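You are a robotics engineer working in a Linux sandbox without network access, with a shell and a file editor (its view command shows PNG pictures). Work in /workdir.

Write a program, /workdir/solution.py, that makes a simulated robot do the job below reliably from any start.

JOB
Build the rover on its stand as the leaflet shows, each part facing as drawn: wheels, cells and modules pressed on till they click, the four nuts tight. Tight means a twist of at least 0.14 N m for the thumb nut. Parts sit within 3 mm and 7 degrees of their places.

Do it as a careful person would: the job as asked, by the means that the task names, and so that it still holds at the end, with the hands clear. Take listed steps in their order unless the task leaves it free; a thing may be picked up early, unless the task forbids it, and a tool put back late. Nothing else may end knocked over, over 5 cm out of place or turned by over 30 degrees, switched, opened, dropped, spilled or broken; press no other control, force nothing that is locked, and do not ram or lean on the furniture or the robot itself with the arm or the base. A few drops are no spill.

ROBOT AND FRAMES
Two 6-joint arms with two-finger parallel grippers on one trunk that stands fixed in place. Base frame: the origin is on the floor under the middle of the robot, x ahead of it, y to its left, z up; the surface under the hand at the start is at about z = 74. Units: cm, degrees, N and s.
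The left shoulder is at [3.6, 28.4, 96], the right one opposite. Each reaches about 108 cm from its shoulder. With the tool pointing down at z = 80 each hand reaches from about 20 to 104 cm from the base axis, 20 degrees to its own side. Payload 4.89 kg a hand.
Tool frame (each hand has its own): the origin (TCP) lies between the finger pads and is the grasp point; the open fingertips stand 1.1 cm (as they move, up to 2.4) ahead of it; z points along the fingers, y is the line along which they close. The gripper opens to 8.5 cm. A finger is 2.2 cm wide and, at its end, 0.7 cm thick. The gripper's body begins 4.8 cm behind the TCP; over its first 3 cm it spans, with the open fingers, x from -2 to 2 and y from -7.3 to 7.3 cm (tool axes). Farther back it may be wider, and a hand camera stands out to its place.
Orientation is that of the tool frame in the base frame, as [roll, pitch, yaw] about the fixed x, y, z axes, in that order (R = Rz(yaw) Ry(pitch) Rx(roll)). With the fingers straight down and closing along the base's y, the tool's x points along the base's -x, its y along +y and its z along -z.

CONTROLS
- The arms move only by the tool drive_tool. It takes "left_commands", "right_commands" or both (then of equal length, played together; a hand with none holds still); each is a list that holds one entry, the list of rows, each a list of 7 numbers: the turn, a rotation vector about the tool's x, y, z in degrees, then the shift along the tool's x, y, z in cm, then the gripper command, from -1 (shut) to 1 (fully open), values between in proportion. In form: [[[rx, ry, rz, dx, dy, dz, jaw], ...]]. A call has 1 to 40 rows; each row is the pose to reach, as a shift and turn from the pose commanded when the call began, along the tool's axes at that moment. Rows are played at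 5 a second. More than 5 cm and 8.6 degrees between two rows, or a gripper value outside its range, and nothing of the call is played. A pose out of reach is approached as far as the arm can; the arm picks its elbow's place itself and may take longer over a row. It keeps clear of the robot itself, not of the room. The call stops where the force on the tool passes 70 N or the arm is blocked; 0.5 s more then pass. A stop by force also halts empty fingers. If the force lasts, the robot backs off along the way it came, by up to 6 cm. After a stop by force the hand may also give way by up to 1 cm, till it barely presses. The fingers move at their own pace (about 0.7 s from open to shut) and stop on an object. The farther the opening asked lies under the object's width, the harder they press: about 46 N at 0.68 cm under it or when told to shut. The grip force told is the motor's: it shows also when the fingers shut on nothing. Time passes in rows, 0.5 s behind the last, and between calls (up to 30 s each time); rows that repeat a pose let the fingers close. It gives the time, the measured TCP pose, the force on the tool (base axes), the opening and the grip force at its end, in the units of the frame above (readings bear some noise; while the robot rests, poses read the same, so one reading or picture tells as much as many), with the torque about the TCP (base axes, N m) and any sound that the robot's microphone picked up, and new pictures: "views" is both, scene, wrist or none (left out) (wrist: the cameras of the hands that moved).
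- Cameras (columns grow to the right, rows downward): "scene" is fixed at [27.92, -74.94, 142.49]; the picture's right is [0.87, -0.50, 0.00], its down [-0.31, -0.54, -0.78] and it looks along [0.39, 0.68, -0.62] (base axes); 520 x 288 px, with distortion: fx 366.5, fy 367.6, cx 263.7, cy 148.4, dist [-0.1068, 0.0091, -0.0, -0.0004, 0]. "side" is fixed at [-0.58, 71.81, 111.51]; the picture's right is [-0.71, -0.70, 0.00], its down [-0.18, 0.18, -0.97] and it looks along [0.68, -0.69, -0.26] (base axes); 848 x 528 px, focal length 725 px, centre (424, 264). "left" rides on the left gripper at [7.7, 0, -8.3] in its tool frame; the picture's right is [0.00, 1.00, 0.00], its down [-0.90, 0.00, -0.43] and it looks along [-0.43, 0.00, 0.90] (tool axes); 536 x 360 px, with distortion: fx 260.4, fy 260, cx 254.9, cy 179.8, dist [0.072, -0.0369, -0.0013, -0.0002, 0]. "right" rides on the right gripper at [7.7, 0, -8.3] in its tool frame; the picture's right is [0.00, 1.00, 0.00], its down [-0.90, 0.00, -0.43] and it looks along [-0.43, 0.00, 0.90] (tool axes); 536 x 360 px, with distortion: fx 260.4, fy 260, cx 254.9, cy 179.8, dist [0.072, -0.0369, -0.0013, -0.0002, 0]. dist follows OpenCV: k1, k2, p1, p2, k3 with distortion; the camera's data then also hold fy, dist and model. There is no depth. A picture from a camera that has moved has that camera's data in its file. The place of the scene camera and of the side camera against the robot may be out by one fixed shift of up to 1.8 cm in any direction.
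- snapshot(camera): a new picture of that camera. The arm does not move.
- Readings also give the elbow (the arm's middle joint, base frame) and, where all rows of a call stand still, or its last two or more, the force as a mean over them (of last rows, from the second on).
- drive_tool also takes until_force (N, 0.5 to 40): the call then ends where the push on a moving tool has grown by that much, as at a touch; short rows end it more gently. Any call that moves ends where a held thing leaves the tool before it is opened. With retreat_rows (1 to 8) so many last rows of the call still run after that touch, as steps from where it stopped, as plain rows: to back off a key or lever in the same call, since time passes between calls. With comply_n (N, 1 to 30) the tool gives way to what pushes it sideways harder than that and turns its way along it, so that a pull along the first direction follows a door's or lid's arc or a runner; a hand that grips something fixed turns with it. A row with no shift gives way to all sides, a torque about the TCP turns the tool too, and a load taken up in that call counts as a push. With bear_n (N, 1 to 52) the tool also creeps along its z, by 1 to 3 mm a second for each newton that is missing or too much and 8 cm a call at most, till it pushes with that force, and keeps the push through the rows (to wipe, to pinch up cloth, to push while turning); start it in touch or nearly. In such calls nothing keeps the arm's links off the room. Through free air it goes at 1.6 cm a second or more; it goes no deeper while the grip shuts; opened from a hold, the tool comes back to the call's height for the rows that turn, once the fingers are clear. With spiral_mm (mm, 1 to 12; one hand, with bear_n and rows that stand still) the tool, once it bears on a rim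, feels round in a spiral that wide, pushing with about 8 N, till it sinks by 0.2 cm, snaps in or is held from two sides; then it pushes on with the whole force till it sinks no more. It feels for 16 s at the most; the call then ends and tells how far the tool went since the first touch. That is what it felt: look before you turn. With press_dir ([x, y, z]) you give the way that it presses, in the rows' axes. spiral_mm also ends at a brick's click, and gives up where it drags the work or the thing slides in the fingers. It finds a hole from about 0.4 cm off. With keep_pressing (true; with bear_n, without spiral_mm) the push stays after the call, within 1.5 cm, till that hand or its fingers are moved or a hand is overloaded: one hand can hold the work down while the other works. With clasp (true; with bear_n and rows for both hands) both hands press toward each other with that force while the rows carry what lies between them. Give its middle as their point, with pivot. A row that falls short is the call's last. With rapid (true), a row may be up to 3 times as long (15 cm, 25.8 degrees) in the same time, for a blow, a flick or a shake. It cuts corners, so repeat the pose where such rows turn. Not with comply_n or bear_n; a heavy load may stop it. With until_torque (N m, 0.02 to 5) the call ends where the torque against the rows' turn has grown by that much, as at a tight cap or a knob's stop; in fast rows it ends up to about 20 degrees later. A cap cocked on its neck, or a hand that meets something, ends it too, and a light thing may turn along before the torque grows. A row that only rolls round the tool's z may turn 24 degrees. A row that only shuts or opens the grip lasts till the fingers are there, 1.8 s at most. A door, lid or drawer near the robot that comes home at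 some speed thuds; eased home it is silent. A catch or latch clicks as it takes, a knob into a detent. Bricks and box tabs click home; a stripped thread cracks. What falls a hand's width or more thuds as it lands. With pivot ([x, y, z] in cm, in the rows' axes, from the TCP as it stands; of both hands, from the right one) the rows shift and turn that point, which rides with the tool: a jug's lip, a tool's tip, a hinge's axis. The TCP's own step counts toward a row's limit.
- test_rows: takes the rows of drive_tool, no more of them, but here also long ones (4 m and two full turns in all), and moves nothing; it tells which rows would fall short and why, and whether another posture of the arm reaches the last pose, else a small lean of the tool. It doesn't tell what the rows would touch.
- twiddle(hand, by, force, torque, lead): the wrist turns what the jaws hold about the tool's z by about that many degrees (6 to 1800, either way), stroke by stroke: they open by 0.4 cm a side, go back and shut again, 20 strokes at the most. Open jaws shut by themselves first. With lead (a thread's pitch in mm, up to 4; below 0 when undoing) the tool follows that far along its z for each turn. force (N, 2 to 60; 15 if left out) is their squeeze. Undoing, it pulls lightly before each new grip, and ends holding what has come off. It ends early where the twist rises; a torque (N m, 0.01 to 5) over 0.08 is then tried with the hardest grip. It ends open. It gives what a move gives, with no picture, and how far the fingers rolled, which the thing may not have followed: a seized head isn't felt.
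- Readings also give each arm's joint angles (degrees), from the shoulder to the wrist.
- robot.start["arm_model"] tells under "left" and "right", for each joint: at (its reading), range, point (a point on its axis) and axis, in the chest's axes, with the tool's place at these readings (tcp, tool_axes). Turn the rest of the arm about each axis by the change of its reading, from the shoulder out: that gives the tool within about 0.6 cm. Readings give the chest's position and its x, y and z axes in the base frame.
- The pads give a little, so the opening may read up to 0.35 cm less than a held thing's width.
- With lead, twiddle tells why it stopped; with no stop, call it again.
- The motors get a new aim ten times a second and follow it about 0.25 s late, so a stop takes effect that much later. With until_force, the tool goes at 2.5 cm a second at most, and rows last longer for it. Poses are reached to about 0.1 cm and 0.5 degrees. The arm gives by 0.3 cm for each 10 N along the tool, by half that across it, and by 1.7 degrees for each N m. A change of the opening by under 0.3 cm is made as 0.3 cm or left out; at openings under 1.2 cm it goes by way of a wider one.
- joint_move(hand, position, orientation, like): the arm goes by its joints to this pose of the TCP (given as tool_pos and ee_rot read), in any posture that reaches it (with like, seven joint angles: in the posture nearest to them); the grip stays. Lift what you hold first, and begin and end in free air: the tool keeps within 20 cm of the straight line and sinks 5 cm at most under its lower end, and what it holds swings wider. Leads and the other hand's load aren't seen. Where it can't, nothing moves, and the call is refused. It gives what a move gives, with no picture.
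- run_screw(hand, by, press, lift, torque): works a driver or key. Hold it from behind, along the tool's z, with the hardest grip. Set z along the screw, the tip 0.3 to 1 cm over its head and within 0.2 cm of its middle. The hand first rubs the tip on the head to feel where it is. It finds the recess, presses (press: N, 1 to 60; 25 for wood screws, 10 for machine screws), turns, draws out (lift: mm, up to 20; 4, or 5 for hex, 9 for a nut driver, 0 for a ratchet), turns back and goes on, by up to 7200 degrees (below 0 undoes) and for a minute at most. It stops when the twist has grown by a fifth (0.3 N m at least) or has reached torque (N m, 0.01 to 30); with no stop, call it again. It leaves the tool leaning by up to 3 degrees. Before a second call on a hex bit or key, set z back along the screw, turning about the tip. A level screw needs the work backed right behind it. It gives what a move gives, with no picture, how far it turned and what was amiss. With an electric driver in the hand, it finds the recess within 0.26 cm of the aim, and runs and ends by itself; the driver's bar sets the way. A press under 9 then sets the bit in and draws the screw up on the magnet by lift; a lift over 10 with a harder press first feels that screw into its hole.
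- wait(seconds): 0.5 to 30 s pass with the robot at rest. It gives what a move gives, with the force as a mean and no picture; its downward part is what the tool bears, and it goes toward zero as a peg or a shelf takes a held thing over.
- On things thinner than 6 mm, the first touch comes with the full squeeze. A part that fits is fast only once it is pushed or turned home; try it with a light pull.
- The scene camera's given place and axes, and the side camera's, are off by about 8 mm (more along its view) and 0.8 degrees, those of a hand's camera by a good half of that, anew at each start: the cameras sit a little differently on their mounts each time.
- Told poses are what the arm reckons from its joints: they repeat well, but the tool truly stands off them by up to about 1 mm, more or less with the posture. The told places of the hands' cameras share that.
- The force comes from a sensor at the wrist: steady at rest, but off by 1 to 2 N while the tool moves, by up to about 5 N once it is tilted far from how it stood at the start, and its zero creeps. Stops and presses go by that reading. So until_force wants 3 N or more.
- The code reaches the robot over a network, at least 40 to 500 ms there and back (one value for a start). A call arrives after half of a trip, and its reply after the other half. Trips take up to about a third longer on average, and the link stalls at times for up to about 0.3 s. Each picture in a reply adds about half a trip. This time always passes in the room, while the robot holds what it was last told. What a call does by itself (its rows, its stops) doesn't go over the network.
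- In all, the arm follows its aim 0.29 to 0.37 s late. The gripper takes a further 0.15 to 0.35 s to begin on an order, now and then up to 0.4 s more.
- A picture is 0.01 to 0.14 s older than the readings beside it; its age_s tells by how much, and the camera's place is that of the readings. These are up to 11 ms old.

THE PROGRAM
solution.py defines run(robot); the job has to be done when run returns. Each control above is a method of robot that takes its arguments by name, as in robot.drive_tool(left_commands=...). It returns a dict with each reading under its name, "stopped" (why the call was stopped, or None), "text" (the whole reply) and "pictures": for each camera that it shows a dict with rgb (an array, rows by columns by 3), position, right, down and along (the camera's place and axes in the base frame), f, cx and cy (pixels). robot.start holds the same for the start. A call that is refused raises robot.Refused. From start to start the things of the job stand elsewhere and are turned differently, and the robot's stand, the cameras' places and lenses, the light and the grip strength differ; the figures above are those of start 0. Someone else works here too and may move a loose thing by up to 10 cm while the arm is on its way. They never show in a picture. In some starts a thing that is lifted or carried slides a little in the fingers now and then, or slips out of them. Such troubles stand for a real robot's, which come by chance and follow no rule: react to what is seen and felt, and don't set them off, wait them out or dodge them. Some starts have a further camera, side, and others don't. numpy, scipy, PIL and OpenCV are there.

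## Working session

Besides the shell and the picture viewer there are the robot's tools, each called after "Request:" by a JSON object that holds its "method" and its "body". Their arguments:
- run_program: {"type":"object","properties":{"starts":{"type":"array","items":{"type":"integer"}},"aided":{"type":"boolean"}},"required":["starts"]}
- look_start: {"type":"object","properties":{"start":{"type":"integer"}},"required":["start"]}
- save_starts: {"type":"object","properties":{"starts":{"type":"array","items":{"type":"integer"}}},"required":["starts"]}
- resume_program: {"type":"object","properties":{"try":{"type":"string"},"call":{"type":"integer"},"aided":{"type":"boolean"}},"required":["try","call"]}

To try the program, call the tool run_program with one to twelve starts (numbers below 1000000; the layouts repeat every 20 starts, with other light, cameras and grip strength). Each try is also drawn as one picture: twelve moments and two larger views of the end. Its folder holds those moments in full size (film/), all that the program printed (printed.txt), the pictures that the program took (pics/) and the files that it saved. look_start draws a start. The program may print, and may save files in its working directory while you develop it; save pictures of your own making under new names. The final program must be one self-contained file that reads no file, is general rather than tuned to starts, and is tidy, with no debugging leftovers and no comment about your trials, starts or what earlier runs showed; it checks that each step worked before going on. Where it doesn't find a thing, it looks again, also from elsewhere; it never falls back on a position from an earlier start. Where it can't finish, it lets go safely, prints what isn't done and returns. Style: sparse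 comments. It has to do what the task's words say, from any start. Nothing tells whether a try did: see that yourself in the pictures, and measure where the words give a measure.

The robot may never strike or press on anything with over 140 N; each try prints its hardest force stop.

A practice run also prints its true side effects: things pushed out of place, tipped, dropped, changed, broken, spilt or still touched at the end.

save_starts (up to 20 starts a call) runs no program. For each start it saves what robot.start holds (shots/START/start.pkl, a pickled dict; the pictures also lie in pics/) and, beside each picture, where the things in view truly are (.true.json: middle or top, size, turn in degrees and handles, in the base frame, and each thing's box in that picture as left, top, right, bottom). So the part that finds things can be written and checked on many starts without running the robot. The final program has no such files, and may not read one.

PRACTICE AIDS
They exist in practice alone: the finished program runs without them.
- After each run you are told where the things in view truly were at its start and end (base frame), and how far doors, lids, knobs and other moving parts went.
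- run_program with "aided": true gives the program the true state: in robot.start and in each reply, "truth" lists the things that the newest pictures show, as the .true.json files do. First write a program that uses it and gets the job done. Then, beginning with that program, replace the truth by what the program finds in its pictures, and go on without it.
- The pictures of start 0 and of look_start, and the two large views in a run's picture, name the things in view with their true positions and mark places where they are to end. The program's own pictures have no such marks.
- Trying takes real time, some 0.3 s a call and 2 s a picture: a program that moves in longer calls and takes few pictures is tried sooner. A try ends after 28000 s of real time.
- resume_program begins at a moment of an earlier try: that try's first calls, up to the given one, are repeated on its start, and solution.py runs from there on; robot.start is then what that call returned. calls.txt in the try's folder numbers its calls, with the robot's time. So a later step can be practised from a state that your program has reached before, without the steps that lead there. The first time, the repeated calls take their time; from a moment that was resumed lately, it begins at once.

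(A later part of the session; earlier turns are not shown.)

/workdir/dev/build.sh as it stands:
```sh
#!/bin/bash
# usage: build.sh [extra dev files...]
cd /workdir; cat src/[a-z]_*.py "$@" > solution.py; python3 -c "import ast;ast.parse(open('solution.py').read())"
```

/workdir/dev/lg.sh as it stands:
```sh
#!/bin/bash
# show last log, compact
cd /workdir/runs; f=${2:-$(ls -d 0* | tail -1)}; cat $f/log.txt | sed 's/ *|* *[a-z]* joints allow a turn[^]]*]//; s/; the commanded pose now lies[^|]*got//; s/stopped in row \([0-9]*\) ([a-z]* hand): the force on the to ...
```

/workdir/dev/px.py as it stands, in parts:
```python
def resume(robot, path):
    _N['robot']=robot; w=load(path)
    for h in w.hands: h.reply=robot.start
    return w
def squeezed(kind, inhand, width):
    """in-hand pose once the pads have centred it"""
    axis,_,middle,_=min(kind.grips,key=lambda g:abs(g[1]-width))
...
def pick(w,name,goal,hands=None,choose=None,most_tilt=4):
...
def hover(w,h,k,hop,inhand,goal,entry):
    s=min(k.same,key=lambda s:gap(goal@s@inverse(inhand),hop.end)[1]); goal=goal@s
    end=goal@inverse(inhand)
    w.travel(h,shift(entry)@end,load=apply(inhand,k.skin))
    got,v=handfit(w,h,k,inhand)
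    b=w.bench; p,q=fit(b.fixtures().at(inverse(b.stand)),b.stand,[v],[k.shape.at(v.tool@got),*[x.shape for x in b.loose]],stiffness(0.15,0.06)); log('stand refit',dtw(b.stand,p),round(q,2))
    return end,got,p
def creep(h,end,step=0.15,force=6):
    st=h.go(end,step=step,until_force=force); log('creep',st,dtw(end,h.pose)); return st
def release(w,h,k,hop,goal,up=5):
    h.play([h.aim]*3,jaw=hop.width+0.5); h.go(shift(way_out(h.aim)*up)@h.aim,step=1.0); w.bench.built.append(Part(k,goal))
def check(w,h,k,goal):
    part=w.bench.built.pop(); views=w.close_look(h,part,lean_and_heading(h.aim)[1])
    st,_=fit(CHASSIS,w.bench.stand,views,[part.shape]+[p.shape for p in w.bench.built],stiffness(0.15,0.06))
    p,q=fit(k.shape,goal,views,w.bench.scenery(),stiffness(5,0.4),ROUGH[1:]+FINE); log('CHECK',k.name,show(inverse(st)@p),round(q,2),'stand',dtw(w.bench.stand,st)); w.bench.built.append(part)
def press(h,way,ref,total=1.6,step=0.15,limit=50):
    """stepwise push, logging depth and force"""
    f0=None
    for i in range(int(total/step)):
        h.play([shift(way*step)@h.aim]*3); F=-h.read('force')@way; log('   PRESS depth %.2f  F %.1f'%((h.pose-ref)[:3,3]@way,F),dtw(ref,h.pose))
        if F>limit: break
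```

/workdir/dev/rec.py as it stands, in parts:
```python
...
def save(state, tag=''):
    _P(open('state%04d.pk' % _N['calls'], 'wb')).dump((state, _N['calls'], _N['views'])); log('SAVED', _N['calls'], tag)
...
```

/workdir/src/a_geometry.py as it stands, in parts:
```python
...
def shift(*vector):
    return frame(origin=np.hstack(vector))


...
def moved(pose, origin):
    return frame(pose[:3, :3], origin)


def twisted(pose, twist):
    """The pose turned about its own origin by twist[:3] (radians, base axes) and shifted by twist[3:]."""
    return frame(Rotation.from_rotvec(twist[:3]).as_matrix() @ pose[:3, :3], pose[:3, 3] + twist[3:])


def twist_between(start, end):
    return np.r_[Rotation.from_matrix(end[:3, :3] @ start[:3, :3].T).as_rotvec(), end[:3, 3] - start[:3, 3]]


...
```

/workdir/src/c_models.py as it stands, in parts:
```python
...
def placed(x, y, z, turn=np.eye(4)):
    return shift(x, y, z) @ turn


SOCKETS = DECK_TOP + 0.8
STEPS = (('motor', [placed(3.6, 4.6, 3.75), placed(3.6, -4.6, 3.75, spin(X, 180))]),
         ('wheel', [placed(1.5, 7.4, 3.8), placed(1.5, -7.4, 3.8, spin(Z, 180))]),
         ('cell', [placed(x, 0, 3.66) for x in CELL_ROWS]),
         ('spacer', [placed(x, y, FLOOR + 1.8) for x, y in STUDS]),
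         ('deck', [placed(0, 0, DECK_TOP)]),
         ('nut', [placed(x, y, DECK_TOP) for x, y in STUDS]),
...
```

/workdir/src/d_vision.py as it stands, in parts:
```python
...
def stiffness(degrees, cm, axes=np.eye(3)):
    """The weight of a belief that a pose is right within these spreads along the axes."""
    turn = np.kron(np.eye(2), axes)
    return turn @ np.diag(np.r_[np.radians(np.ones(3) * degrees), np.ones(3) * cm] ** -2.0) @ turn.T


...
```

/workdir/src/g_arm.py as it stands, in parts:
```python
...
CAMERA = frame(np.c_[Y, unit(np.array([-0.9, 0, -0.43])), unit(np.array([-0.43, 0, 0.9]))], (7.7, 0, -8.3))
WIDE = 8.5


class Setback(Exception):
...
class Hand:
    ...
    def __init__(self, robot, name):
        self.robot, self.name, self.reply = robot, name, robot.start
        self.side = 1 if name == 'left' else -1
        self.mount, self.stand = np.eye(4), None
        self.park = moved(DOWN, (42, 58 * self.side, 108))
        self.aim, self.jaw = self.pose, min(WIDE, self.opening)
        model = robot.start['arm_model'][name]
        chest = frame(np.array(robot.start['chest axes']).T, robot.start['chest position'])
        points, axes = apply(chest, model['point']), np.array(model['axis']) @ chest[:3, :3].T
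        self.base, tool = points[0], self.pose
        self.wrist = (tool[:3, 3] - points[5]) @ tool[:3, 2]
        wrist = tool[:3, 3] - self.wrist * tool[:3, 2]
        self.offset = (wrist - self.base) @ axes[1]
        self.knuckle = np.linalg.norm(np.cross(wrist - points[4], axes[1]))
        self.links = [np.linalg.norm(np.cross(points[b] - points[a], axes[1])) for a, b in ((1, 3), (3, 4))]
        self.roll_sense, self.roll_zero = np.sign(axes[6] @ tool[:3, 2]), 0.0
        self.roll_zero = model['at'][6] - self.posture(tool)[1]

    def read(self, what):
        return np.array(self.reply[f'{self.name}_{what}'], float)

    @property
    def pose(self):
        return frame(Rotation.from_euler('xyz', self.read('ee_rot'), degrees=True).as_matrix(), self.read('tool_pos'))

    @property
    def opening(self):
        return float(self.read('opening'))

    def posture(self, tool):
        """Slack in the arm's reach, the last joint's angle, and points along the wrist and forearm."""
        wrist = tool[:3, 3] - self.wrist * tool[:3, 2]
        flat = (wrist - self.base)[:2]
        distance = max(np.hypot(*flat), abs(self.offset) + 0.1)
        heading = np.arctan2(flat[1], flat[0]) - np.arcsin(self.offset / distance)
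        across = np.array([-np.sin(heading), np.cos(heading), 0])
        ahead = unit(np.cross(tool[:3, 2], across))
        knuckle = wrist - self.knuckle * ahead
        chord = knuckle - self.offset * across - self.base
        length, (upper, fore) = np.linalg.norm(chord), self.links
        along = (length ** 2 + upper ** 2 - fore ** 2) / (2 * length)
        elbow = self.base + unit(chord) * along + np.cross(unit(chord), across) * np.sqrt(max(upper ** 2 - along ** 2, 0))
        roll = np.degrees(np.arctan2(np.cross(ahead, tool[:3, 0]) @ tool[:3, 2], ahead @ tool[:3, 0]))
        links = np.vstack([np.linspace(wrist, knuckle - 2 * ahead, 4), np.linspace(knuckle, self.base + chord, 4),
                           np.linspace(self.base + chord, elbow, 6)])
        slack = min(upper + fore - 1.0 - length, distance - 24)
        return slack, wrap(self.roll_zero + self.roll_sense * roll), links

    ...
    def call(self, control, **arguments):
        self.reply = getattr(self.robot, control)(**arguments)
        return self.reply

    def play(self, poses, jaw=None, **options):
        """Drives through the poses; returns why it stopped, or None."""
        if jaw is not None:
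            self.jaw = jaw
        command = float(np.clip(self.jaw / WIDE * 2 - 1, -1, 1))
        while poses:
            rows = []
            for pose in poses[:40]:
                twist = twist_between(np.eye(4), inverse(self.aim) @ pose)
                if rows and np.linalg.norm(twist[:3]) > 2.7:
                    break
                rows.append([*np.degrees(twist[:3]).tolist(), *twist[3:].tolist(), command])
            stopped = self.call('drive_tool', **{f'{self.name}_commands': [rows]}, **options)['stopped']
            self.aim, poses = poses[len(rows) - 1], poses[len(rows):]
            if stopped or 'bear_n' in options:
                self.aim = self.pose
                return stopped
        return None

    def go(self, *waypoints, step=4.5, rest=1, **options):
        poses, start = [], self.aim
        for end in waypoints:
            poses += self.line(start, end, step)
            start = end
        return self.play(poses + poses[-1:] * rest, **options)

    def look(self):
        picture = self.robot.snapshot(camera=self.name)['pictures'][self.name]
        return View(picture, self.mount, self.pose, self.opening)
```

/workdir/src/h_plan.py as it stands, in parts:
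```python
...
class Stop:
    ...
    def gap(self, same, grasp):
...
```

```bash
cd /workdir && grep -h -i "stopped" runs/009_start13/log.txt runs/010_start13/log.txt | cut -c1-600; head -c 1500 runs/010_start13/calls.txt; grep -n "" runs/010_start13/log.txt | sed -n 1,42p | cut -c1-200
```

```text
[55 73s]    l drive_tool 21 {'until_force': 6} t115 [69.17 12.66 80.35] F [-0.8  0.   1.5] T [ 0.02 -0.01  0.01] w 2.01 g 29.5 left joints allow a turn about the tool's z of: [180.0, -160.0] | stopped in row 19 (left hand): the force on the tool changed by as much as was asked; the commanded pose now lies on the row's line, as far along as the tool got
[55 73s] creep stopped in row 19 (left hand): the force on the tool changed by as much as was asked; the commanded pose now lies on the row's line, as far along as the tool got d[-0.025  0.016  0.647] r[ 0.15 -0.02 -0.1 ]
[76 108s]    r drive_tool 21 {'until_force': 6} t164 [69.04  3.51 80.35] F [ 0.7 -0.3  0.7] T [-0.1   0.02  0.03] w 2.01 g 31.4 right joints allow a turn about the tool's z of: [150.0, -200.0] | stopped in row 19 (right hand): the force on the tool changed by as much as was asked; the commanded pose now lies on the row's line, as far along as the tool got
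[76 108s] creep stopped in row 19 (right hand): the force on the tool changed by as much as was asked; the commanded pose now lies on the row's line, as far along as the tool got d[-0.073  0.066  0.654] r[ 0.05 -0.08 -0.1 ]
[97 92s]    r drive_tool 20 {'until_force': 5} t213 [66.56 -0.04 78.66] F [ 0.2  0.5 -0.2] T [-0.05  0.04  0.01] w 5.58 g 38.3 right joints allow a turn about the tool's z of: [240.0, -110.0] | stopped in row 14 (right hand): the force on the tool changed by as much as was asked; the commanded pose now lies on the row's line, as far along as the tool got
[97 92s] creep stopped in row 14 (right hand): the force on the tool changed by as much as was asked; the commanded pose now lies on the row's line, as far along as the tool got d[ 0.079 -0.917 -0.258] r[-0.06  0.18 -0.1 ]
1 2.9 s drive_tool
2 6.0 s drive_tool
3 9.7 s drive_tool
4 10.2 s snapshot
5 12.6 s drive_tool
6 13.1 s snapshot
7 15.8 s drive_tool
8 16.2 s snapshot
9 19.9 s drive_tool
10 20.4 s snapshot
11 22.6 s drive_tool
12 23.1 s snapshot
13 25.9 s drive_tool
14 26.3 s snapshot
15 30.4 s drive_tool
16 30.8 s snapshot
17 33.5 s drive_tool
18 34.0 s snapshot
19 37.6 s drive_tool
20 42.3 s drive_tool
21 42.8 s snapshot
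22 45.5 s drive_tool
23 45.9 s snapshot
24 49.5 s drive_tool
25 50.0 s snapshot
26 52.2 s drive_tool
27 52.6 s snapshot
28 55.3 s drive_tool
29 55.8 s snapshot
30 59.9 s drive_tool
31 60.3 s snapshot
32 62.9 s drive_tool
33 63.4 s snapshot
34 68.4 s drive_tool
35 68.9 s snapshot
36 71.8 s drive_tool
37 72.2 s snapshot
38 76.5 s drive_tool
39 80.6 s drive_tool
40 81.0 s snapshot
41 83.9 s drive_tool
42 84.3 s snapshot
43 89.1 s drive_tool
44 89.6 s snapshot
45 93.5 s drive_tool
46 94.0 s snapshot
47 97.8 s drive_tool
48 100.8 s drive_tool
49 103.0 s drive_tool
50 103.4 s snapshot
51 105.7 s drive_tool
52 106.2 s snapshot
53 109.5 s drive_tool
54 109.9 s snapshot
55 115.6 s drive_tool
56 116.1 s snapshot
57 118.8 s drive_tool
58 121.2 s drive_tool
59 125.1 s drive_tool
60 125.6 s snapshot
61 129.5 s drive_tool
62 129.9 s snapshot
63 135.4 s drive_tool
64 140.4 s drive_tool
65 140.8 s snapshot
66 144.7 s drive_tool
67 145.1 s snapshot
68 148.1 s drive_tool
69 151.4 s drive_tool
70 153.5 s drive_tool
71 154.0 s snapshot
72 156.1 s drive_tool
73 156.6 s snapshot
74 159.8 s driv1:[84 67s]    r drive_tool 20  t186 [ 53.45 -13.05  85.37] F [0.4 0.5 0. ] T [-0.06  0.08  0.02] w 8.53 g 0.0 right joints allow a turn about the tool's z of: [300.0, -40.0]
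2:[85 68s]    r drive_tool 5  t188 [ 51.11 -15.42  84.85] F [0.4 0.6 0.3] T [-0.08  0.07  0.01] w 8.53 g 0.1 right joints allow a turn about the tool's z of: [330.0, -20.0]
3:[86 69s] look right v035
4:[87 71s]    r drive_tool 13  t192 [ 51.34 -15.29  84.81] F [0.3 0.5 0.1] T [-0.05  0.05  0.02] w 8.53 g 0.0 right joints allow a turn about the tool's z of: [240.0, -100.0]
5:[88 72s] look right v036
6:[88 73s] close fit wheel d[-0.046 -0.007 -0.133] r[-0.49  0.   -0.01] [ 51.149 -15.421  77.077] [ -0.03   0.   179.78] 0.51
7:[88 73s] rest fit [ 51.147 -15.422  77.072] [  0.01   0.   179.79] 0.51 settled z 77.07696252258754
8:[88 73s] hop right 0.28 [ 51.147 -15.422  78.413] [180.    -0.01 -90.21] -> [66.481  0.645 79.16 ] [179.98   0.05 -90.  ]
9:[89 76s]    r drive_tool 3  t196 [ 51.3  -15.48  82.67] F [0.2 0.4 0.1] T [-0.07  0.02  0.02] w 6.63 g 0.1 right joints allow a turn about the tool's z of: [250.0, -100.0]
10:[90 78s]    r drive_tool 10 {'until_force': 6} t199 [ 51.34 -15.49  78.17] F [0.3 0.5 0. ] T [-0.07  0.06  0.02] w 6.63 g 0.1 right joints allow a turn about the tool's z of: [250.0, -100.0]
11:[90 78s] at grasp None d[ 0.193 -0.068 -0.243] r[-0.29  0.2   0.11]
12:[91 80s]    r drive_tool 3  t202 [ 51.32 -15.49  78.19] F [0.3 0.4 0.3] T [-0.05  0.07  0.01] w 5.58 g 38.2 right joints allow a turn about the tool's z of: [250.0, -100.0]
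13:[91 80s] inhand [-0.073  0.     1.099] [179.71  -0.    90.  ] moved d[-0.02  0.    0.02] r[0. 0. 0.]
14:[92 81s] look right v037
15:[92 81s] handfit d[-0.094  0.008 -0.144] r[-0.   -0.14 -0.03] 0.39
16:[93 83s]    r drive_tool 4  t204 [ 51.33 -15.51  81.13] F [ 0.3  0.2 -0.5] T [-0.02  0.05  0.  ] w 5.58 g 38.1 right joints allow a turn about the tool's z of: [250.0, -100.0]
17:[94 84s] look right v038
18:[94 84s] handfit d[-0.094  0.008 -0.131] r[-0.    0.66  0.02] 0.37
19:[95 87s]    r drive_tool 10  t208 [66.64 -1.03 78.61] F [0.1 0.2 0.3] T [-0.02  0.03  0.02] w 5.58 g 38.1 right joints allow a turn about the tool's z of: [240.0, -100.0]
20:[96 88s] look right v039
21:[96 88s] handfit d[-0.06   0.009 -0.177] r[-0.    0.41  0.03] 0.27
22:[96 88s] stand refit d[-0.023  0.018  0.029] r[ 0.04 -0.04 -0.  ] 0.63
23:[97 92s]    r drive_tool 20 {'until_force': 5} t213 [66.56 -0.04 78.66] F [ 0.2  0.5 -0.2] T [-0.05  0.04  0.01] w 5.58 g 38.3 right joints allow a turn about the tool's z of: [240.0, -110.0] | sto
24:[97 92s] creep stopped in row 14 (right hand): the force on the tool changed by as much as was asked; the commanded pose now lies on the row's line, as far along as the tool got d[ 0.079 -0.917 -0.
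25:[98 93s] look right v040
26:[99 96s]    r drive_tool 3  t215 [66.61 -0.01 78.64] F [-1.8 -0.8  2.2] T [0.   0.04 0.03] w 5.58 g 38.2 right joints allow a turn about the tool's z of: [240.0, -110.0]
27:[99 96s]    PRESS depth -0.59  F 0.8 d[ 0.129 -0.587 -0.278] r[0.04 0.18 0.  ]
28:[100 99s]    r drive_tool 3  t217 [66.64  0.16 78.64] F [-0.5 -0.4  0.7] T [0.03 0.05 0.01] w 5.58 g 38.1 right joints allow a turn about the tool's z of: [240.0, -110.0]
29:[100 99s]    PRESS depth -0.42  F 0.4 d[ 0.159 -0.417 -0.278] r[-0.06  0.18 -0.1 ]
30:[101 102s]    r drive_tool 3  t219 [66.64  0.28 78.64] F [-0.4 -0.1  2. ] T [0.03 0.04 0.01] w 5.58 g 37.9 right joints allow a turn about the tool's z of: [240.0, -110.0]
31:[101 102s]    PRESS depth -0.30  F 0.1 d[ 0.159 -0.297 -0.278] r[ 0.04  0.18 -0.1 ]
32:[102 104s]    r drive_tool 3  t220 [66.57  0.36 78.63] F [0.6 0.2 0.1] T [-0.02  0.08  0.01] w 5.58 g 37.6 right joints allow a turn about the tool's z of: [240.0, -110.0]
33:[102 104s]    PRESS depth -0.22  F -0.2 d[ 0.089 -0.217 -0.288] r[-0.06  0.18 -0.1 ]
34:[103 107s]    r drive_tool 3  t222 [66.6   0.49 78.65] F [-0.2 -0.2  0.8] T [-0.02 -0.01  0.01] w 5.58 g 38.5 right joints allow a turn about the tool's z of: [240.0, -110.0]
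35:[103 107s]    PRESS depth -0.09  F 0.2 d[ 0.119 -0.087 -0.268] r[-0.06  0.18 -0.1 ]
36:[104 109s]    r drive_tool 3  t224 [66.6   0.49 78.65] F [ 0.  -0.2  0.7] T [-0.02  0.03  0.01] w 5.58 g 38.4 right joints allow a turn about the tool's z of: [240.0, -110.0]
37:[104 109s]    PRESS depth -0.09  F 0.2 d[ 0.119 -0.087 -0.268] r[-0.06  0.18 -0.1 ]
38:[105 111s]    r drive_tool 3  t225 [66.61  0.53 78.66] F [-2.  -4.2  3.1] T [0.   0.02 0.07] w 5.58 g 38.3 right joints allow a turn about the tool's z of: [240.0, -110.0]
39:[105 111s]    PRESS depth -0.05  F 4.2 d[ 0.129 -0.047 -0.258] r[-0.06  0.18  0.  ]
40:[106 114s]    r drive_tool 3  t227 [66.57  0.55 78.66] F [-1.6 -5.9  3.1] T [-0.04  0.01  0.03] w 5.58 g 38.8 right joints allow a turn about the tool's z of: [240.0, -110.0]
41:[106 114s]    PRESS depth -0.03  F 5.9 d[ 0.089 -0.027 -0.258] r[-0.06  0.18 -0.1 ]
42:[107 117s]    r drive_tool 3  t229 [66.57  0.56 78.66] F [-3.2 -8.1  3.9] T [-0.07  0.07  0.05] w 5.58 g 38.5 right joints allow a turn about the tool's z of: [240.0, -110.0]
```

```bash
cd /workdir && cat dev/off.py dev/sv.py dev/t11.py dev/t4.py dev/t6.py; cat src/b_colours.py | cut -c1-200
```

```text
"""offline helpers"""
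import sys,glob,pickle,json,time,os; sys.path.insert(0,'/workdir/dev')
import numpy as np
for _f in sorted(glob.glob('/workdir/src/[a-z]_*.py')): exec(compile(open(_f).read(),_f,'exec'))
from mont import mont
np.set_printoptions(precision=3,suppress=True,linewidth=170)
SURVEYS={int(d.split('start')[1]):d for d in sorted(glob.glob('/workdir/runs/00[67]_start*'))}
def loadview(f,mounts=None):
    p=pickle.load(open(f,'rb')); r=p['reading']; hand=p['hand']
    v=View(p,mounts[hand] if mounts else p['mount'],frame(Rotation.from_euler('xyz',r[hand+'_ee_rot'],degrees=True).as_matrix(),r[hand+'_tool_pos']),r[hand+'_opening']); v.name=f.split('/')[-1][:-4]; v.side=hand; v.extra=p; return v
def loadrun(d,mounts=None): return [loadview(f,mounts) for f in sorted(glob.glob(d+'/v*.pkl'))]
def show(p): return '%s %s'%(p[:3,3].round(3),Rotation.from_matrix(p[:3,:3]).as_euler('xyz',degrees=True).round(2))
def bgr(v): return np.clip(255*(np.maximum(v.image,0)*v.table/255)**0.75,0,255)[:,:,::-1].astype(np.uint8)
def draw(v,items,scenery=(),size=420,r=None,c=None):
    """items: [(shape,pose)]; zoomed on the first"""
    E=[(Edges(v,sh,pose,scenery,2),pose) for sh,pose in items]
    e,pose=E[0]
    uv=v.project(apply(pose,e.points)) if len(e.points) else v.project(pose[None,:3,3]); c=(uv.min(0)+uv.max(0))/2 if c is None else c; r=r or max(np.ptp(uv,axis=0).max()/2*1.25,15); s=size/2/r
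    M=np.array([[-s,0,size/2+s*c[0]],[0,-s,size/2+s*c[1]]])
    im=cv2.warpAffine(bgr(v),M,(size,size),flags=cv2.INTER_CUBIC)
    for e,pose in E:
      if len(e.points):
        uv=v.project(apply(pose,e.points)); _,w,_=e.match(apply(pose,e.points),0.8)
        for p,n,ww in zip(uv,e.normal,w):
          t=n[::-1]*(1,-1); a,b=[tuple(int(16*q) for q in M@np.r_[p+k*t,1]) for k in(-.8,.8)]
          cv2.line(im,a,b,(0,255,0) if ww>.25 else (255,0,255),1,cv2.LINE_AA,4)
    cv2.putText(im,getattr(v,'name',''),(4,14),0,.5,(0,255,255),1)
    return im
def truth(s):
    out={}
    for f in glob.glob(f'/workdir/shots/{s}/pics/*.true.json'):
        for t in json.load(open(f))['things']: out[(t['name'],tuple(t['centre']))]=t
    return list(out.values())
class FakeRobot:
    def __init__(self,s): self.start=pickle.load(open(f'/workdir/shots/{s}/start.pkl','rb'))
def loadbench(s,file='det.pkl'):
    stand,rim,leaf,parts=pickle.load(open('/workdir/dev/'+file,'rb'))[s]
    b=Bench.__new__(Bench); b.stand,b.rim,b.leaflet,b.built=stand,rim,Shape(*leaf),[]; b.leaflet_skin=b.leaflet.skin(1.0); b.ground=b.survey_ground()
    b.loose=[Part(KINDS[n],KINDS[n].squared(p)) for n,p in parts]; return b
"""sv.py run v1 v2 ... [-r radius] [-c cx cy]: show views upright"""
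from off import *
import argparse
a=argparse.ArgumentParser(); a.add_argument('run'); a.add_argument('v',nargs='+',type=int); a.add_argument('-r',type=float,default=130); a.add_argument('-c',type=float,nargs=2,default=(255,225)); a.add_argument('-s',type=int,default=400); a.add_argument('-n',type=int,default=4); n=a.parse_args()
d=glob.glob(f'/workdir/runs/{n.run}*')[0]; ims=[]
for i in n.v:
    v=loadview(f'{d}/v{i:03d}.pkl'); s=n.s/2/n.r; M=np.array([[-s,0,n.s/2+s*n.c[0]],[0,-s,n.s/2+s*n.c[1]]]); im=cv2.warpAffine(bgr(v),M,(n.s,n.s),flags=cv2.INTER_CUBIC); cv2.putText(im,v.name,(4,14),0,.5,(0,255,255),1); ims.append(im)
mont(ims,'/workdir/pics/m.png',n.n,1)
from off import *
t=time.time(); print({k.name:len(grasps(k)[0]) for k in KINDS.values()},time.time()-t)
for s in map(int,sys.argv[1:]):
    b=loadbench(s); R=FakeRobot(s); H=[Hand(R,n) for n in HANDS]; line=[]; t=time.time()
    for name,goals in STEPS:
        k=KINDS[name]
        for g in goals:
            g=b.stand@g; opts=[]
            for p in b.loose:
                if p.kind is k:
                    room=Room(b,[p]); opts.append((best_hop(H,Stop(k,p.pose,room),Stop(k,g,room,most_tilt=3 if name=='nut' else 63)),p))
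            if not opts: continue
            h,p=min(opts,key=lambda o:o[0].cost); b.loose.remove(p); b.built.append(Part(k,g))
            line.append('%s %s'%(name,'NONE' if h.hand is None else '%s%.1f(%d/%d)'%(h.hand.name[0],h.cost,angle(h.start[:3,2],-Z),angle(h.end[:3,2],-Z))))
    print(s,round(time.time()-t,1),', '.join(line))
from off import *
cal=pickle.load(open('cal.pkl','rb'))
NAMES={'rover motor':'motor','deck spacer':'spacer','rover deck':'deck','rover wheel':'wheel','rover cell':'cell','thumb nut':'nut','control board':'board'}
gt=pickle.load(open('gt.pkl','rb')); out=pickle.load(open('det.pkl','rb')) if os.path.exists('det.pkl') else {}
for s in map(int,sys.argv[1:]):
    V=loadrun(SURVEYS[s],cal[s]['mounts']); t0=time.time()
    b=Bench(shift(np.round(cal[s]['left'][:3,3])),V); t1=time.time(); b.update(V)
    print('start',s,'rim',np.ravel(b.rim).round(0),'time',round(t1-t0,1),round(time.time()-t1,1),'missing',[k.name for k in KINDS.values() if b.wanted(k)>0])
    T=truth(s); line=[]
    for p in b.loose:
        d=[np.linalg.norm((np.array(t['centre'])-p.middle)[:2]) for t in T if NAMES[t['name']]==p.kind.name]
        g=[(np.linalg.norm(apply(q,p.kind.middle)-p.middle),p.kind.turn_between(q,p.pose)) for n,q in gt[s][3] if n==p.kind.name]; g=min(g)
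        line.append('%s %.1f/%.2f/%.2f%s'%(p.kind.name,*p.rate,'' if g[0]<0.3 and g[1]<12 else ' BAD(%.1f,%.0f)'%g))
    print('  ',', '.join(line))
    out[s]=(b.stand,b.rim,b.leaflet.columns(),[(p.kind.name,p.pose) for p in b.loose])
    ims=[]
    for p in b.loose:
        vs=sorted((v for v in V if v.contains(v.project(p.middle),20) and v.hand().cast(v.pose[:3,3],unit(p.middle-v.pose[:3,3])[None])[1][0]<0),key=lambda v:np.linalg.norm(v.pose[:3,3]-p.middle))
        if vs: ims.append(draw(vs[0],[(p.kind.shape,p.pose)],b.scenery(p),size=200))
    mont(ims,f'/workdir/pics/det{s}.png',10,1)
pickle.dump(out,open('det.pkl','wb'))
"""ground-truth assisted poses, then colour samples"""
from off import *
cal=pickle.load(open('cal.pkl','rb'))
NAMES={'rover motor':'motor','deck spacer':'spacer','rover deck':'deck','rover wheel':'wheel','rover cell':'cell','thumb nut':'nut','control board':'board'}
gt={}; ims=[]
for s in sorted(SURVEYS):
    V=loadrun(SURVEYS[s],cal[s]['mounts']); b=Bench(shift(np.round(cal[s]['left'][:3,3])),V)
    B=[Backdrop(v,b.fixtures(),b.leaflet,b.rim) for v in V]
    for t in truth(s):
        k=KINDS[NAMES[t['name']]]; c=np.array(t['centre'])
        if k.name=='nut': p=shift(c[0],c[1],74)
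        elif k.name=='spacer': p=shift(c)
        elif k.name=='deck': p=shift(c[0],c[1],74.4)@spin(Z,t['yaw']+90)
        elif k.name=='wheel': p=shift(c+(0,0.1 if t['yaw']==0 else -0.1,0))@spin(Z,t['yaw'])
        else:
            near=sorted([x for x in B if x.gain(c[None],0)[1][0]],key=lambda x:np.linalg.norm(x.eye-c))[:4]; p=search(k,c,near,b.ground)[0][1]
        b.loose.append(Part(k,p))
    for p in b.loose: b.sharpen(p,V)
    for x in B:
        for p in b.loose: x.paint(p.shape)
        x.explain()
    for n in ('sonar','radio','driver'):
        k=KINDS[n]; P=np.array(list(b.candidates(k,B))); e,a=likeness(k,P,B); p=Part(k,P[e.argmax()]); b.loose.append(p); b.sharpen(p,V); [(x.paint(p.shape),x.explain()) for x in B]
    gt[s]=(b.stand,b.rim,b.leaflet.columns(),[(p.kind.name,p.pose) for p in b.loose])
    for p in b.loose:
        if p.kind.name in('nut','spacer','wheel','deck'): continue
        vs=sorted((v for v in V if v.contains(v.project(p.middle),25) and v.hand().cast(v.pose[:3,3],unit(p.middle-v.pose[:3,3])[None])[1][0]<0),key=lambda v:np.linalg.norm(v.pose[:3,3]-p.middle))
        ims.append(draw(vs[0],[(p.kind.shape,p.pose)],b.scenery(p),size=170))
pickle.dump(gt,open('gt.pkl','wb')); mont(ims,'/workdir/pics/m.png',8,1)


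# ---------------------------------------------------------------- models

# Per material, in hundredths: the colour of an upward face against the table's, then two clusters
# of its tints (share, mean, lower triangle of the covariance's root).
LOOKS = {
    'table': ((100, 100, 100), (1, -61, 1, 0, 24, -1, 2, 0, 0, 3), (99, 10, 0, 0, 14, 0, 2, 1, 0, 2)),
    'black': ((48, 41, 47), (78, -69, 10, 7, 31, 1, 4, 3, 1, 5), (22, -94, 15, -5, 33, 1, 19, 8, -1, 13)),
    'deck': ((68, 61, 75), (97, -33, 9, 17, 15, 0, 2, 1, 0, 2), (3, -88, 6, 2, 34, 1, 9, 0, -5, 5)),
    'grey': ((124, 112, 129), (56, 27, 10, 13, 13, 0, 2, 1, 0, 2), (44, -32, 7, 4, 22, 1, 6, 1, 0, 4)),
    'steel': ((135, 124, 142), (57, 29, 9, 13, 25, -1, 3, 2, -2, 4), (43, -24, 8, 1, 15, 0, 8, 1, 1, 4)),
    'white': ((158, 142, 158), (62, 28, 10, 8, 21, 0, 3, 3, -2, 4), (38, -12, 10, 0, 20, -1, 4, 2, 0, 4)),
    'red': ((151, 55, 55), (71, -24, 88, -1, 20, -5, 10, 2, -2, 3), (29, -55, 59, -1, 41, -18, 20, 6, 0, 5)),
    'orange': ((178, 89, 46), (60, -12, 60, -53, 16, -4, 6, 8, -6, 7), (40, -63, 67, -66, 16, -3, 7, 7, -17, 9)),
    'wood': ((143, 110, 88), (39, 26, 19, -15, 10, 0, 7, 1, -3, 4), (61, 10, 28, -21, 19, 0, 3, 2, -2, 3)),
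    'yellow': ((155, 125, 58), (70, 1, 22, -69, 25, -7, 7, 27, -10, 19), (30, -59, 33, -66, 25, -13, 16, 27, -17, 21)),
    'brass': ((133, 102, 42), (34, 0, 13, -28, 44, -4, 5, 19, -13, 16), (66, -56, 32, -82, 40, -2, 4, 14, -8, 16)),
    'pcb': ((38, 86, 57), (23, -7, -19, -9, 36, 14, 9, 12, 4, 4), (77, -54, -62, -34, 16, 1, 15, 1, 5, 3)),
    'teal': ((50, 106, 117), (33, -69, -57, 3, 15, -1, 13, 1, -2, 4), (67, -11, -59, 9, 14, 3, 11, 1, -1, 2)),
    'blue': ((57, 80, 155), (90, -7, -29, 60, 16, 3, 6, -2, -3, 3), (10, -57, -24, 50, 25, 3, 8, -3, -10, 5)),
    'purple': ((97, 55, 132), (64, -21, 51, 81, 19, 0, 6, 0, 6, 5), (36, -18, 34, 56, 35, 0, 10, 0, 14, 6))}
MATERIALS = list(LOOKS)
PALETTE = np.array([look[0] for look in LOOKS.values()]) / 100
```

View /workdir/start0/pics/000_side.png

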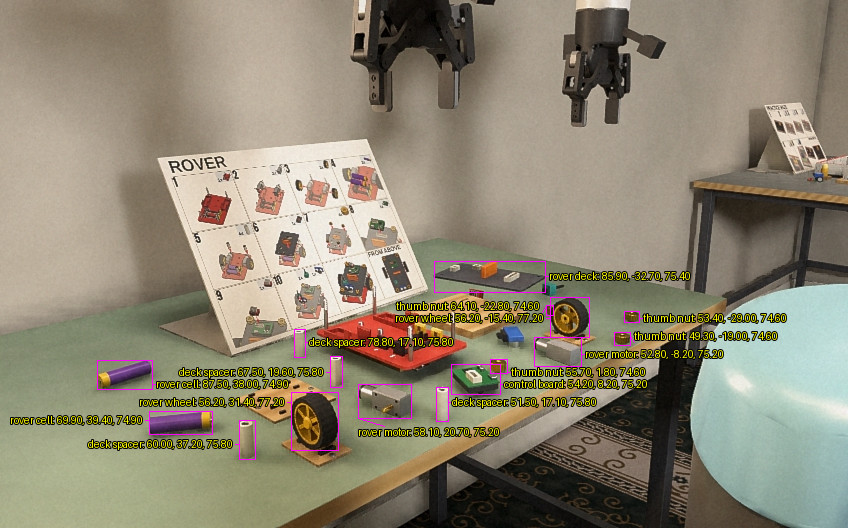

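```bash
cd /workdir && ls pics | head -50; ls runs; ls shots | head -30
```

```text
a.png
det0.png
det1.png
det12.png
det13.png
det16.png
det19.png
det2.png
det3.png
det7.png
det9.png
m.png
m2.png
m3.png
ov0.png
ov10.png
ov15.png
ov5.png
002_start0
003_start0
004_start0
005_start0
006_start1
006_start2
007_start0
007_start12
007_start13
007_start16
007_start19
007_start3
007_start7
007_start9
008_start13
009_start13
010_start13
0
1
10
11
12
13
14
15
16
17
18
19
2
3
4
5
6
7
8
9
```

```bash
cd /workdir && python3 - <<'E'
import re
s=open('src/g_arm.py').read()
old=s[s.index("            stopped = self.call('drive_tool'"):s.index("    def go(self")]
new='''            stopped = self.call('drive_tool', **{f'{self.name}_commands': [rows]}, **options)['stopped']
            self.track(poses[:len(rows)], stopped or 'bear_n' in options)
            poses = poses[len(rows):]
            if stopped:
                return stopped
        return None

    def track(self, played, strayed=False):
        """Rows count from the arm's commanded pose, which isn't told: estimates it from the readings."""
        end = played[-1]
        if strayed:
            legs = zip([self.aim] + played, played)
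            passed = [twisted(a, t * twist_between(a, b)) for a, b in legs for t in np.linspace(0, 1, 9)]
            end = min(passed, key=lambda pose: np.dot(gap(pose, self.pose), (1, 0.1)))
            self.doubt += np.linalg.inv(stiffness(0.2, 0.15))
        lever = np.eye(6)
        lever[3:, :3] = np.cross(end[:3, 3] - self.aim[:3, 3], np.eye(3))
        self.doubt = lever @ self.doubt @ lever.T + np.linalg.inv(stiffness(0.01, 0.005))
        distance, turn = gap(end, self.pose)
        if np.linalg.norm(self.force) < 2.5 and (strayed or (gap(self.aim, end)[0] > 0.4 and len(played) > 1 and played[-2] is end)):
            if distance > 0.6 or turn > 2:
                self.doubt += np.linalg.inv(stiffness(turn, distance))
            gain = self.doubt @ np.linalg.inv(self.doubt + SETTLING)
            end, self.doubt = twisted(end, gain @ twist_between(end, self.pose)), self.doubt - gain @ self.doubt
        elif strayed and distance > 0.1:
            end = moved(end, self.pose[:3, 3])
        self.aim = end

'''
s=s.replace(old,new)
s=s.replace("WIDE = 8.5\n","WIDE = 8.5\nSETTLING = np.linalg.inv(stiffness(0.2, 0.05))\n")
s=s.replace("        self.aim, self.jaw = self.pose, min(WIDE, self.opening)\n","        self.aim, self.doubt, self.jaw = self.pose, SETTLING.copy(), min(WIDE, self.opening)\n        self.tare = np.zeros(3)\n")
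s=s.replace('''    def posture(self, tool):''','''    @property
    def force(self):
        return self.read('force') - self.tare

    def posture(self, tool):''')
open('src/g_arm.py','w').write(s)
s=open('dev/px.py').read()
s=s.replace("    for h in w.hands: h.reply=robot.start\n","    for h in w.hands:\n        h.reply=robot.start\n        if not hasattr(h,'doubt'): h.aim=h.pose; h.doubt=SETTLING.copy(); h.tare=np.zeros(3)\n")
open('dev/px.py','w').write(s)
s=open('src/c_models.py').read()
s=s.replace("placed(3.6, 4.6, 3.75), placed(3.6, -4.6, 3.75,","placed(3.6, 4.6, 3.78), placed(3.6, -4.6, 3.78,")
open('src/c_models.py','w').write(s)
E
python3 -c "
import numpy as np
v=np.array([1.,2,3]); w=np.array([.1,.2,-.3]); print(np.cross(v,np.eye(3))@w, np.cross(w,v))"
cat > dev/p2.py <<'E'
def run(robot):
    w=resume(robot,'/workdir/runs/010_start13/state0122.pk')
    for g,s in list(zip(STEPS[1][1],(1,-1)))[:1]:
        goal=w.bench.stand@g
        h,k,hop,inhand=pick(w,'wheel',goal,choose=lambda ps:[max(ps,key=lambda p:s*p.pose[1,3])],hands=[w.hands[s<0]])
        end,got,st=hover(w,h,k,hop,inhand,goal,Y*1.6*s)
        creep(h,shift(0,-0.3*s,0)@end,step=0.1,force=5); h.look(); press(h,-s*Y,end,step=0.25,total=2); h.look()
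        h.play([h.pose]*3)
        release(w,h,k,hop,goal); check(w,h,k,goal); save(w)
    for g in STEPS[2][1]:
        goal=w.bench.stand@g
        h,k,hop,inhand=pick(w,'cell',goal)
        end,got,st=hover(w,h,k,hop,inhand,goal,Z*2.2)
        creep(h,shift(0,0,-0.3)@end,step=0.1,force=4); h.look(); press(h,-Z,end,step=0.2,total=2.4); h.look()
        h.play([h.pose]*3)
        release(w,h,k,hop,goal); check(w,h,k,goal); save(w)
    for g in STEPS[3][1]:
        goal=w.bench.stand@g
        h,k,hop,inhand=pick(w,'spacer',goal)
        end,got,st=hover(w,h,k,hop,inhand,goal,Z*5.6)
        creep(h,shift(0,0,-0.1)@end,step=0.2,force=4); h.look()
        release(w,h,k,hop,goal); check(w,h,k,goal); save(w)
E
python3 - <<'E'
s=open('/workdir/dev/px.py').read()
s=s.replace("        if F>limit: break","        if F>limit or 'snap' in h.reply['text']: break")
open('/workdir/dev/px.py','w').write(s)
E
dev/build.sh dev/rec.py dev/px.py dev/p2.py
```

```text
[ 1.2 -0.6  0. ] [ 1.2 -0.6  0. ]
```

Request:
{"method": "resume_program", "body": {"try": "010_start13", "call": 122}}

```text
start 13: the program crashed; ended at 341 s after 39 calls; force stops 0; side effects: none; picture: runs/011_start13/film.png
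truly, at the start (base frame, cm): rover motor middle [50.3, 12.4, 75.2], turned -26.0 degrees; rover motor middle [53.3, -9.5, 75.2], turned 171.0 degrees; deck spacer middle [64.0, 34.6, 75.8], turned 73.0 degrees; deck spacer middle [74.7, 26.2, 75.8], turned 90.0 degrees; deck spacer middle [70.8, 31.1, 75.8], turned 80.0 degrees; deck spacer middle [51.9, 22.9, 75.8], turned 105.0 degrees; rover deck middle [65.5, -37.5, 75.4], turned -72.0 degrees; rover wheel middle [51.2, 31.4, 77.2], turned 0.0 degrees; rover wheel middle [51.2, -15.4, 77.2], turned 180.0 degrees; rover cell middle [58.8, 40.2, 74.9], turned -75.0 degrees; rover cell middle [77.7, 35.9, 74.9], turned -165.0 degrees; thumb nut middle [59.8, -3.1, 74.6], turned 81.0 degrees; thumb nut middle [47.3, 3.7, 74.6], turned -102.0 degrees; thumb nut middle [54.5, -4.6, 74.6], turned 173.0 degrees; thumb nut middle [47.4, -20.5, 74.6], turned -83.0 degrees; control board middle [77.0, -12.9, 75.4], turned 37.0 degrees
truly, at the end (base frame, cm): rover motor middle [68.7, 13.4, 77.8], turned 90.0 degrees; rover motor middle [68.7, 2.5, 77.8], turned 90.0 degrees; deck spacer middle [64.0, 34.6, 75.8], turned 73.0 degrees; deck spacer middle [74.7, 26.2, 75.8], turned 90.0 degrees; deck spacer middle [70.8, 31.1, 75.8], turned 80.0 degrees; deck spacer middle [51.9, 22.9, 75.8], turned 105.0 degrees; rover deck middle [65.5, -37.5, 75.4], turned -72.0 degrees; rover wheel middle [66.5, 15.3, 77.7], turned 27.0 degrees; rover wheel middle [66.6, 0.6, 77.7], turned 111.0 degrees; rover cell middle [59.6, 40.5, 74.9], turned -75.0 degrees; rover cell middle [77.7, 35.9, 74.9], turned -165.0 degrees; thumb nut middle [59.8, -3.1, 74.6], turned 81.0 degrees; thumb nut middle [47.3, 3.7, 74.6], turned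 -102.0 degrees; thumb nut middle [54.5, -4.6, 74.6], turned 173.0 degrees; thumb nut middle [47.4, -20.5, 74.6], turned -83.0 degrees; control board middle [77.0, -12.9, 75.4], turned 37.0 degrees
Traceback (most recent call last):
  File "solution.py", line 1504, in run
    end,got,st=hover(w,h,k,hop,inhand,goal,Z*2.2)
               ~~~~~^^^^^^^^^^^^^^^^^^^^^^^^^^^^^
  File "solution.py", line 1474, in hover
    w.travel(h,shift(entry)@end,load=apply(inhand,k.skin))
    ~~~~~~~~^^^^^^^^^^^^^^^^^^^^^^^^^^^^^^^^^^^^^^^^^^^^^^
  File "solution.py", line 1364, in travel
    raise Setback(f'the arm stopped on its way ({stopped})')
<run_path>.Setback: the arm stopped on its way (stopped in row 4 (left hand): the held thing left the tool; the commanded pose is now the measured one)
```

```bash
cd /workdir && dev/lg.sh | cut -c1-210
```

```text
[123 74s] r drive_tool 22 t262 [ 41.95 -58. 108.01] F [0.4 0.4 0.3] T [-0.06 0.08 0.03] w 8.53 g 0.1
[124 76s] l drive_tool 13 t266 [51.44 31.47 85.2 ] F [0.2 0.3 1. ] T [-0.06 0.04 0.02] w 8.47 g 0.1
[126 79s] l drive_tool 13 t270 [51.21 31.32 85.21] F [1.3 0.2 0.1] T [-0.03 0.21 0.01] w 8.47 g 0.1
[127 81s] close fit wheel d[ 0.019 -0.079 -0.113] r[ 0.28 0. -0.62] [51.217 31.472 77.18 ] [-0.23 0. -0.29] 0.48
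[127 81s] rest fit [51.213 31.471 77.158] [-0. 0. -0.27] 0.47 settled z 77.17972371617122
[127 81s] hop left 0.4 [51.213 31.471 78.499] [180. 0. 89.73] -> [66.482 15.445 79.172] [-179.98 -0.05 90. ]
[128 83s] l drive_tool 3 t274 [51.24 31.45 83.01] F [ 1.2 -0.5 0.5] T [0.06 0.19 0.02] w 6.6 g 0.1
[129 85s] l drive_tool 10 {'until_force': 6} t277 [51.19 31.47 78.5 ] F [1.6 0.2 1. ] T [-0.03 0.24 0.03] w 6.6 g 0.1
[129 85s] at grasp None d[-0.023 -0.001 0.001] r[-0.1 -0.2 0.27]
[130 87s] l drive_tool 3 t280 [51.19 31.46 78.53] F [1.7 0.1 0.8] T [0. 0.25 0.03] w 5.58 g 37.9
[130 87s] inhand [0.003 0. 1.343] [-179.9 -0. 90. ] moved d[ 0. -0.01 0.03] r[0. 0. 0.]
[131 88s] handfit d[-0.101 0.011 0.07 ] r[-0. 0.6 0.03] 0.35
[132 90s] l drive_tool 4 t283 [51.19 31.47 81.53] F [1.2 0. 0. ] T [0.01 0.19 0. ] w 5.58 g 38.0
[133 91s] handfit d[-0.081 0.012 0.078] r[-0. 0.79 0.02] 0.42
[134 94s] l drive_tool 10 t287 [66.48 17. 79.16] F [ 1.1 -0.2 1.1] T [0.04 0.17 0.01] w 5.58 g 38.6
[135 95s] handfit d[-0.046 -0.003 0.084] r[-0. 0.77 -0.08] 0.37
[135 95s] stand refit d[ 0.013 -0.058 -0.036] r[ 0.08 -0.06 0.12] 0.43
[136 102s] l drive_tool 21 {'until_force': 5} t293 [66.5 15.44 79.11] F [1.4 1.2 0.7] T [0.01 0.23 0.02] w 5.58 g 38.5 | FORCESTOP21
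[136 102s] creep FORCESTOP21 d[ 0.018 0.296 -0.063] r[0.05 0.18 0. ]
[138 106s] l drive_tool 3 t295 [66.52 15.43 79.12] F [0.7 6.1 1.3] T [0.05 0.24 0.01] w 5.58 g 37.7
[138 106s] PRESS depth 0.01 F 6.1 d[ 0.038 -0.014 -0.053] r[0.25 0.18 0. ]
[139 109s] l drive_tool 3 t297 [66.52 15.4 79.14] F [ 1.1 13.3 1.7] T [0.14 0.23 0.02] w 5.58 g 38.6
[139 109s] PRESS depth 0.04 F 13.3 d[ 0.038 -0.044 -0.033] r[0.55 0.18 0. ]
[140 111s] l drive_tool 3 t298 [66.54 15.37 79.15] F [ 0. 20. 2.6] T [ 0.13 0.25 -0.01] w 5.58 g 38.1
[140 111s] PRESS depth 0.07 F 20.0 d[ 0.058 -0.074 -0.023] r[0.85 0.28 0.11]
[141 114s] l drive_tool 3 t300 [66.56 15.35 79.17] F [-1.7 26.4 3.3] T [ 0.21 0.24 -0.03] w 5.58 g 38.1
[141 114s] PRESS depth 0.09 F 26.4 d[ 0.078 -0.094 -0.003] r[1.05 0.28 0.11]
[142 116s] l drive_tool 3 t302 [66.53 15.23 79.18] F [-1.7 31.6 5.1] T [ 0.29 0.21 -0.02] w 5.58 g 38.1 | heard: snap
[142 116s] PRESS depth 0.21 F 31.6 d[ 0.048 -0.214 0.007] r[1.25 0.18 0.21]
[144 119s] l drive_tool 3 t304 [66.54 15.27 79.18] F [1.2 2.2 0.8] T [0. 0.21 0. ] w 5.58 g 38.4
[145 121s] l drive_tool 3 t306 [66.54 15.27 79.17] F [ 1.4 -0.1 0.9] T [0. 0.22 0.01] w 6.15 g 0.1
[146 122s] l drive_tool 7 t309 [66.53 15.15 84.21] F [ 0.9 -0.3 0.1] T [0.03 0.14 0.01] w 6.15 g 0.1
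[147 124s] l drive_tool 14 t313 [66.73 15.35 85.66] F [0.8 0.6 0.7] T [-0.1 0.12 0.02] w 8.53 g 0.1
[149 127s] l drive_tool 13 t317 [66.51 15.2 85.7 ] F [1.3 0. 0.4] T [0. 0.2 0.02] w 8.53 g 0.0
[150 128s] CHECK wheel [1.533 7.409 3.827] [-2.58 0.86 -0.18] 0.38 stand d[ 0.055 -0.056 -0.003] r[-0.1 0.05 0.1 ]
[150 128s] SAVED 150 
[151 131s] l drive_tool 15 t323 [58.92 40.16 82.95] F [0.9 0.2 0.6] T [-0.04 0.14 0.02] w 8.53 g 0.1
[153 134s] l drive_tool 13 t327 [58.8 39.96 82.95] F [0.2 0. 0.5] T [-0.01 0.04 0.02] w 8.53 g 0.0
[154 135s] close fit cell d[ 0.132 -0.074 -0.185] r[-0.72 -0.2 0.15] [58.787 40.187 74.818] [ 1.04 0. 15.32] 0.52
[154 135s] rest fit [58.792 40.203 74.86 ] [ 0.02 0. 14.8 ] 0.38 settled z 74.91212927246394
[154 135s] hop left 0.35 [58.792 40.202 76.798] [180. -0.02 104.8 ] -> [62.582 8.045 79.625] [-179.98 -0.05 90. ]
[155 136s] l drive_tool 3 t330 [58.83 40.22 81.39] F [1.7 0.6 0.7] T [-0.09 0.25 0.02] w 2.86 g 0.0
[156 138s] l drive_tool 10 {'until_force': 6} t333 [58.85 40.21 76.88] F [1.3 0.4 0.9] T [-0.06 0.2 0.03] w 2.86 g 0.0
[156 138s] at grasp None d[0.058 0.008 0.082] r[ 0.07 0.02 -0.1 ]
[157 140s] l drive_tool 3 t335 [58.85 40.21 76.89] F [1.6 0.6 1. ] T [-0.08 0.21 0.02] w 1.84 g 31.5
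[157 140s] inhand [ 0.004 -0. 2.02 ] [179.92 0. 90. ] moved d[0. 0. 0.01] r[0. 0. 0.]
[158 141s] handfit d[-0.202 0.008 0.165] r[-0.01 -2.01 0.27] 0.36
[159 143s] l drive_tool 4 t338 [58.82 40.21 79.87] F [ 0.7 -0.1 -0.6] T [0.02 0.12 0. ] w 1.84 g 31.7
[160 143s] handfit d[-0.191 0.019 0.118] r[ 0. -0.27 0.17] 0.38
[161 145s] l drive_tool 12 t340 [59.63 33.06 84.4 ] F [0.5 0.2 0.7] T [-0.03 0.1 0. ] w 0.88 g 0.1 | stopped in row 4 (left hand): the held thing left the tool; the commanded pose is now the measured one
```

```bash
cd /workdir/dev && grep " look " ../runs/011_start13/log.txt | tail -6 && OMP_NUM_THREADS=1 python3 sv.py 011 53 54 55 56 -r 140 -s 420
```

```text
[148 125s] look left v051
[150 128s] look left v052
[152 131s] look left v053
[154 135s] look left v054
[158 141s] look left v055
[160 143s] look left v056
```

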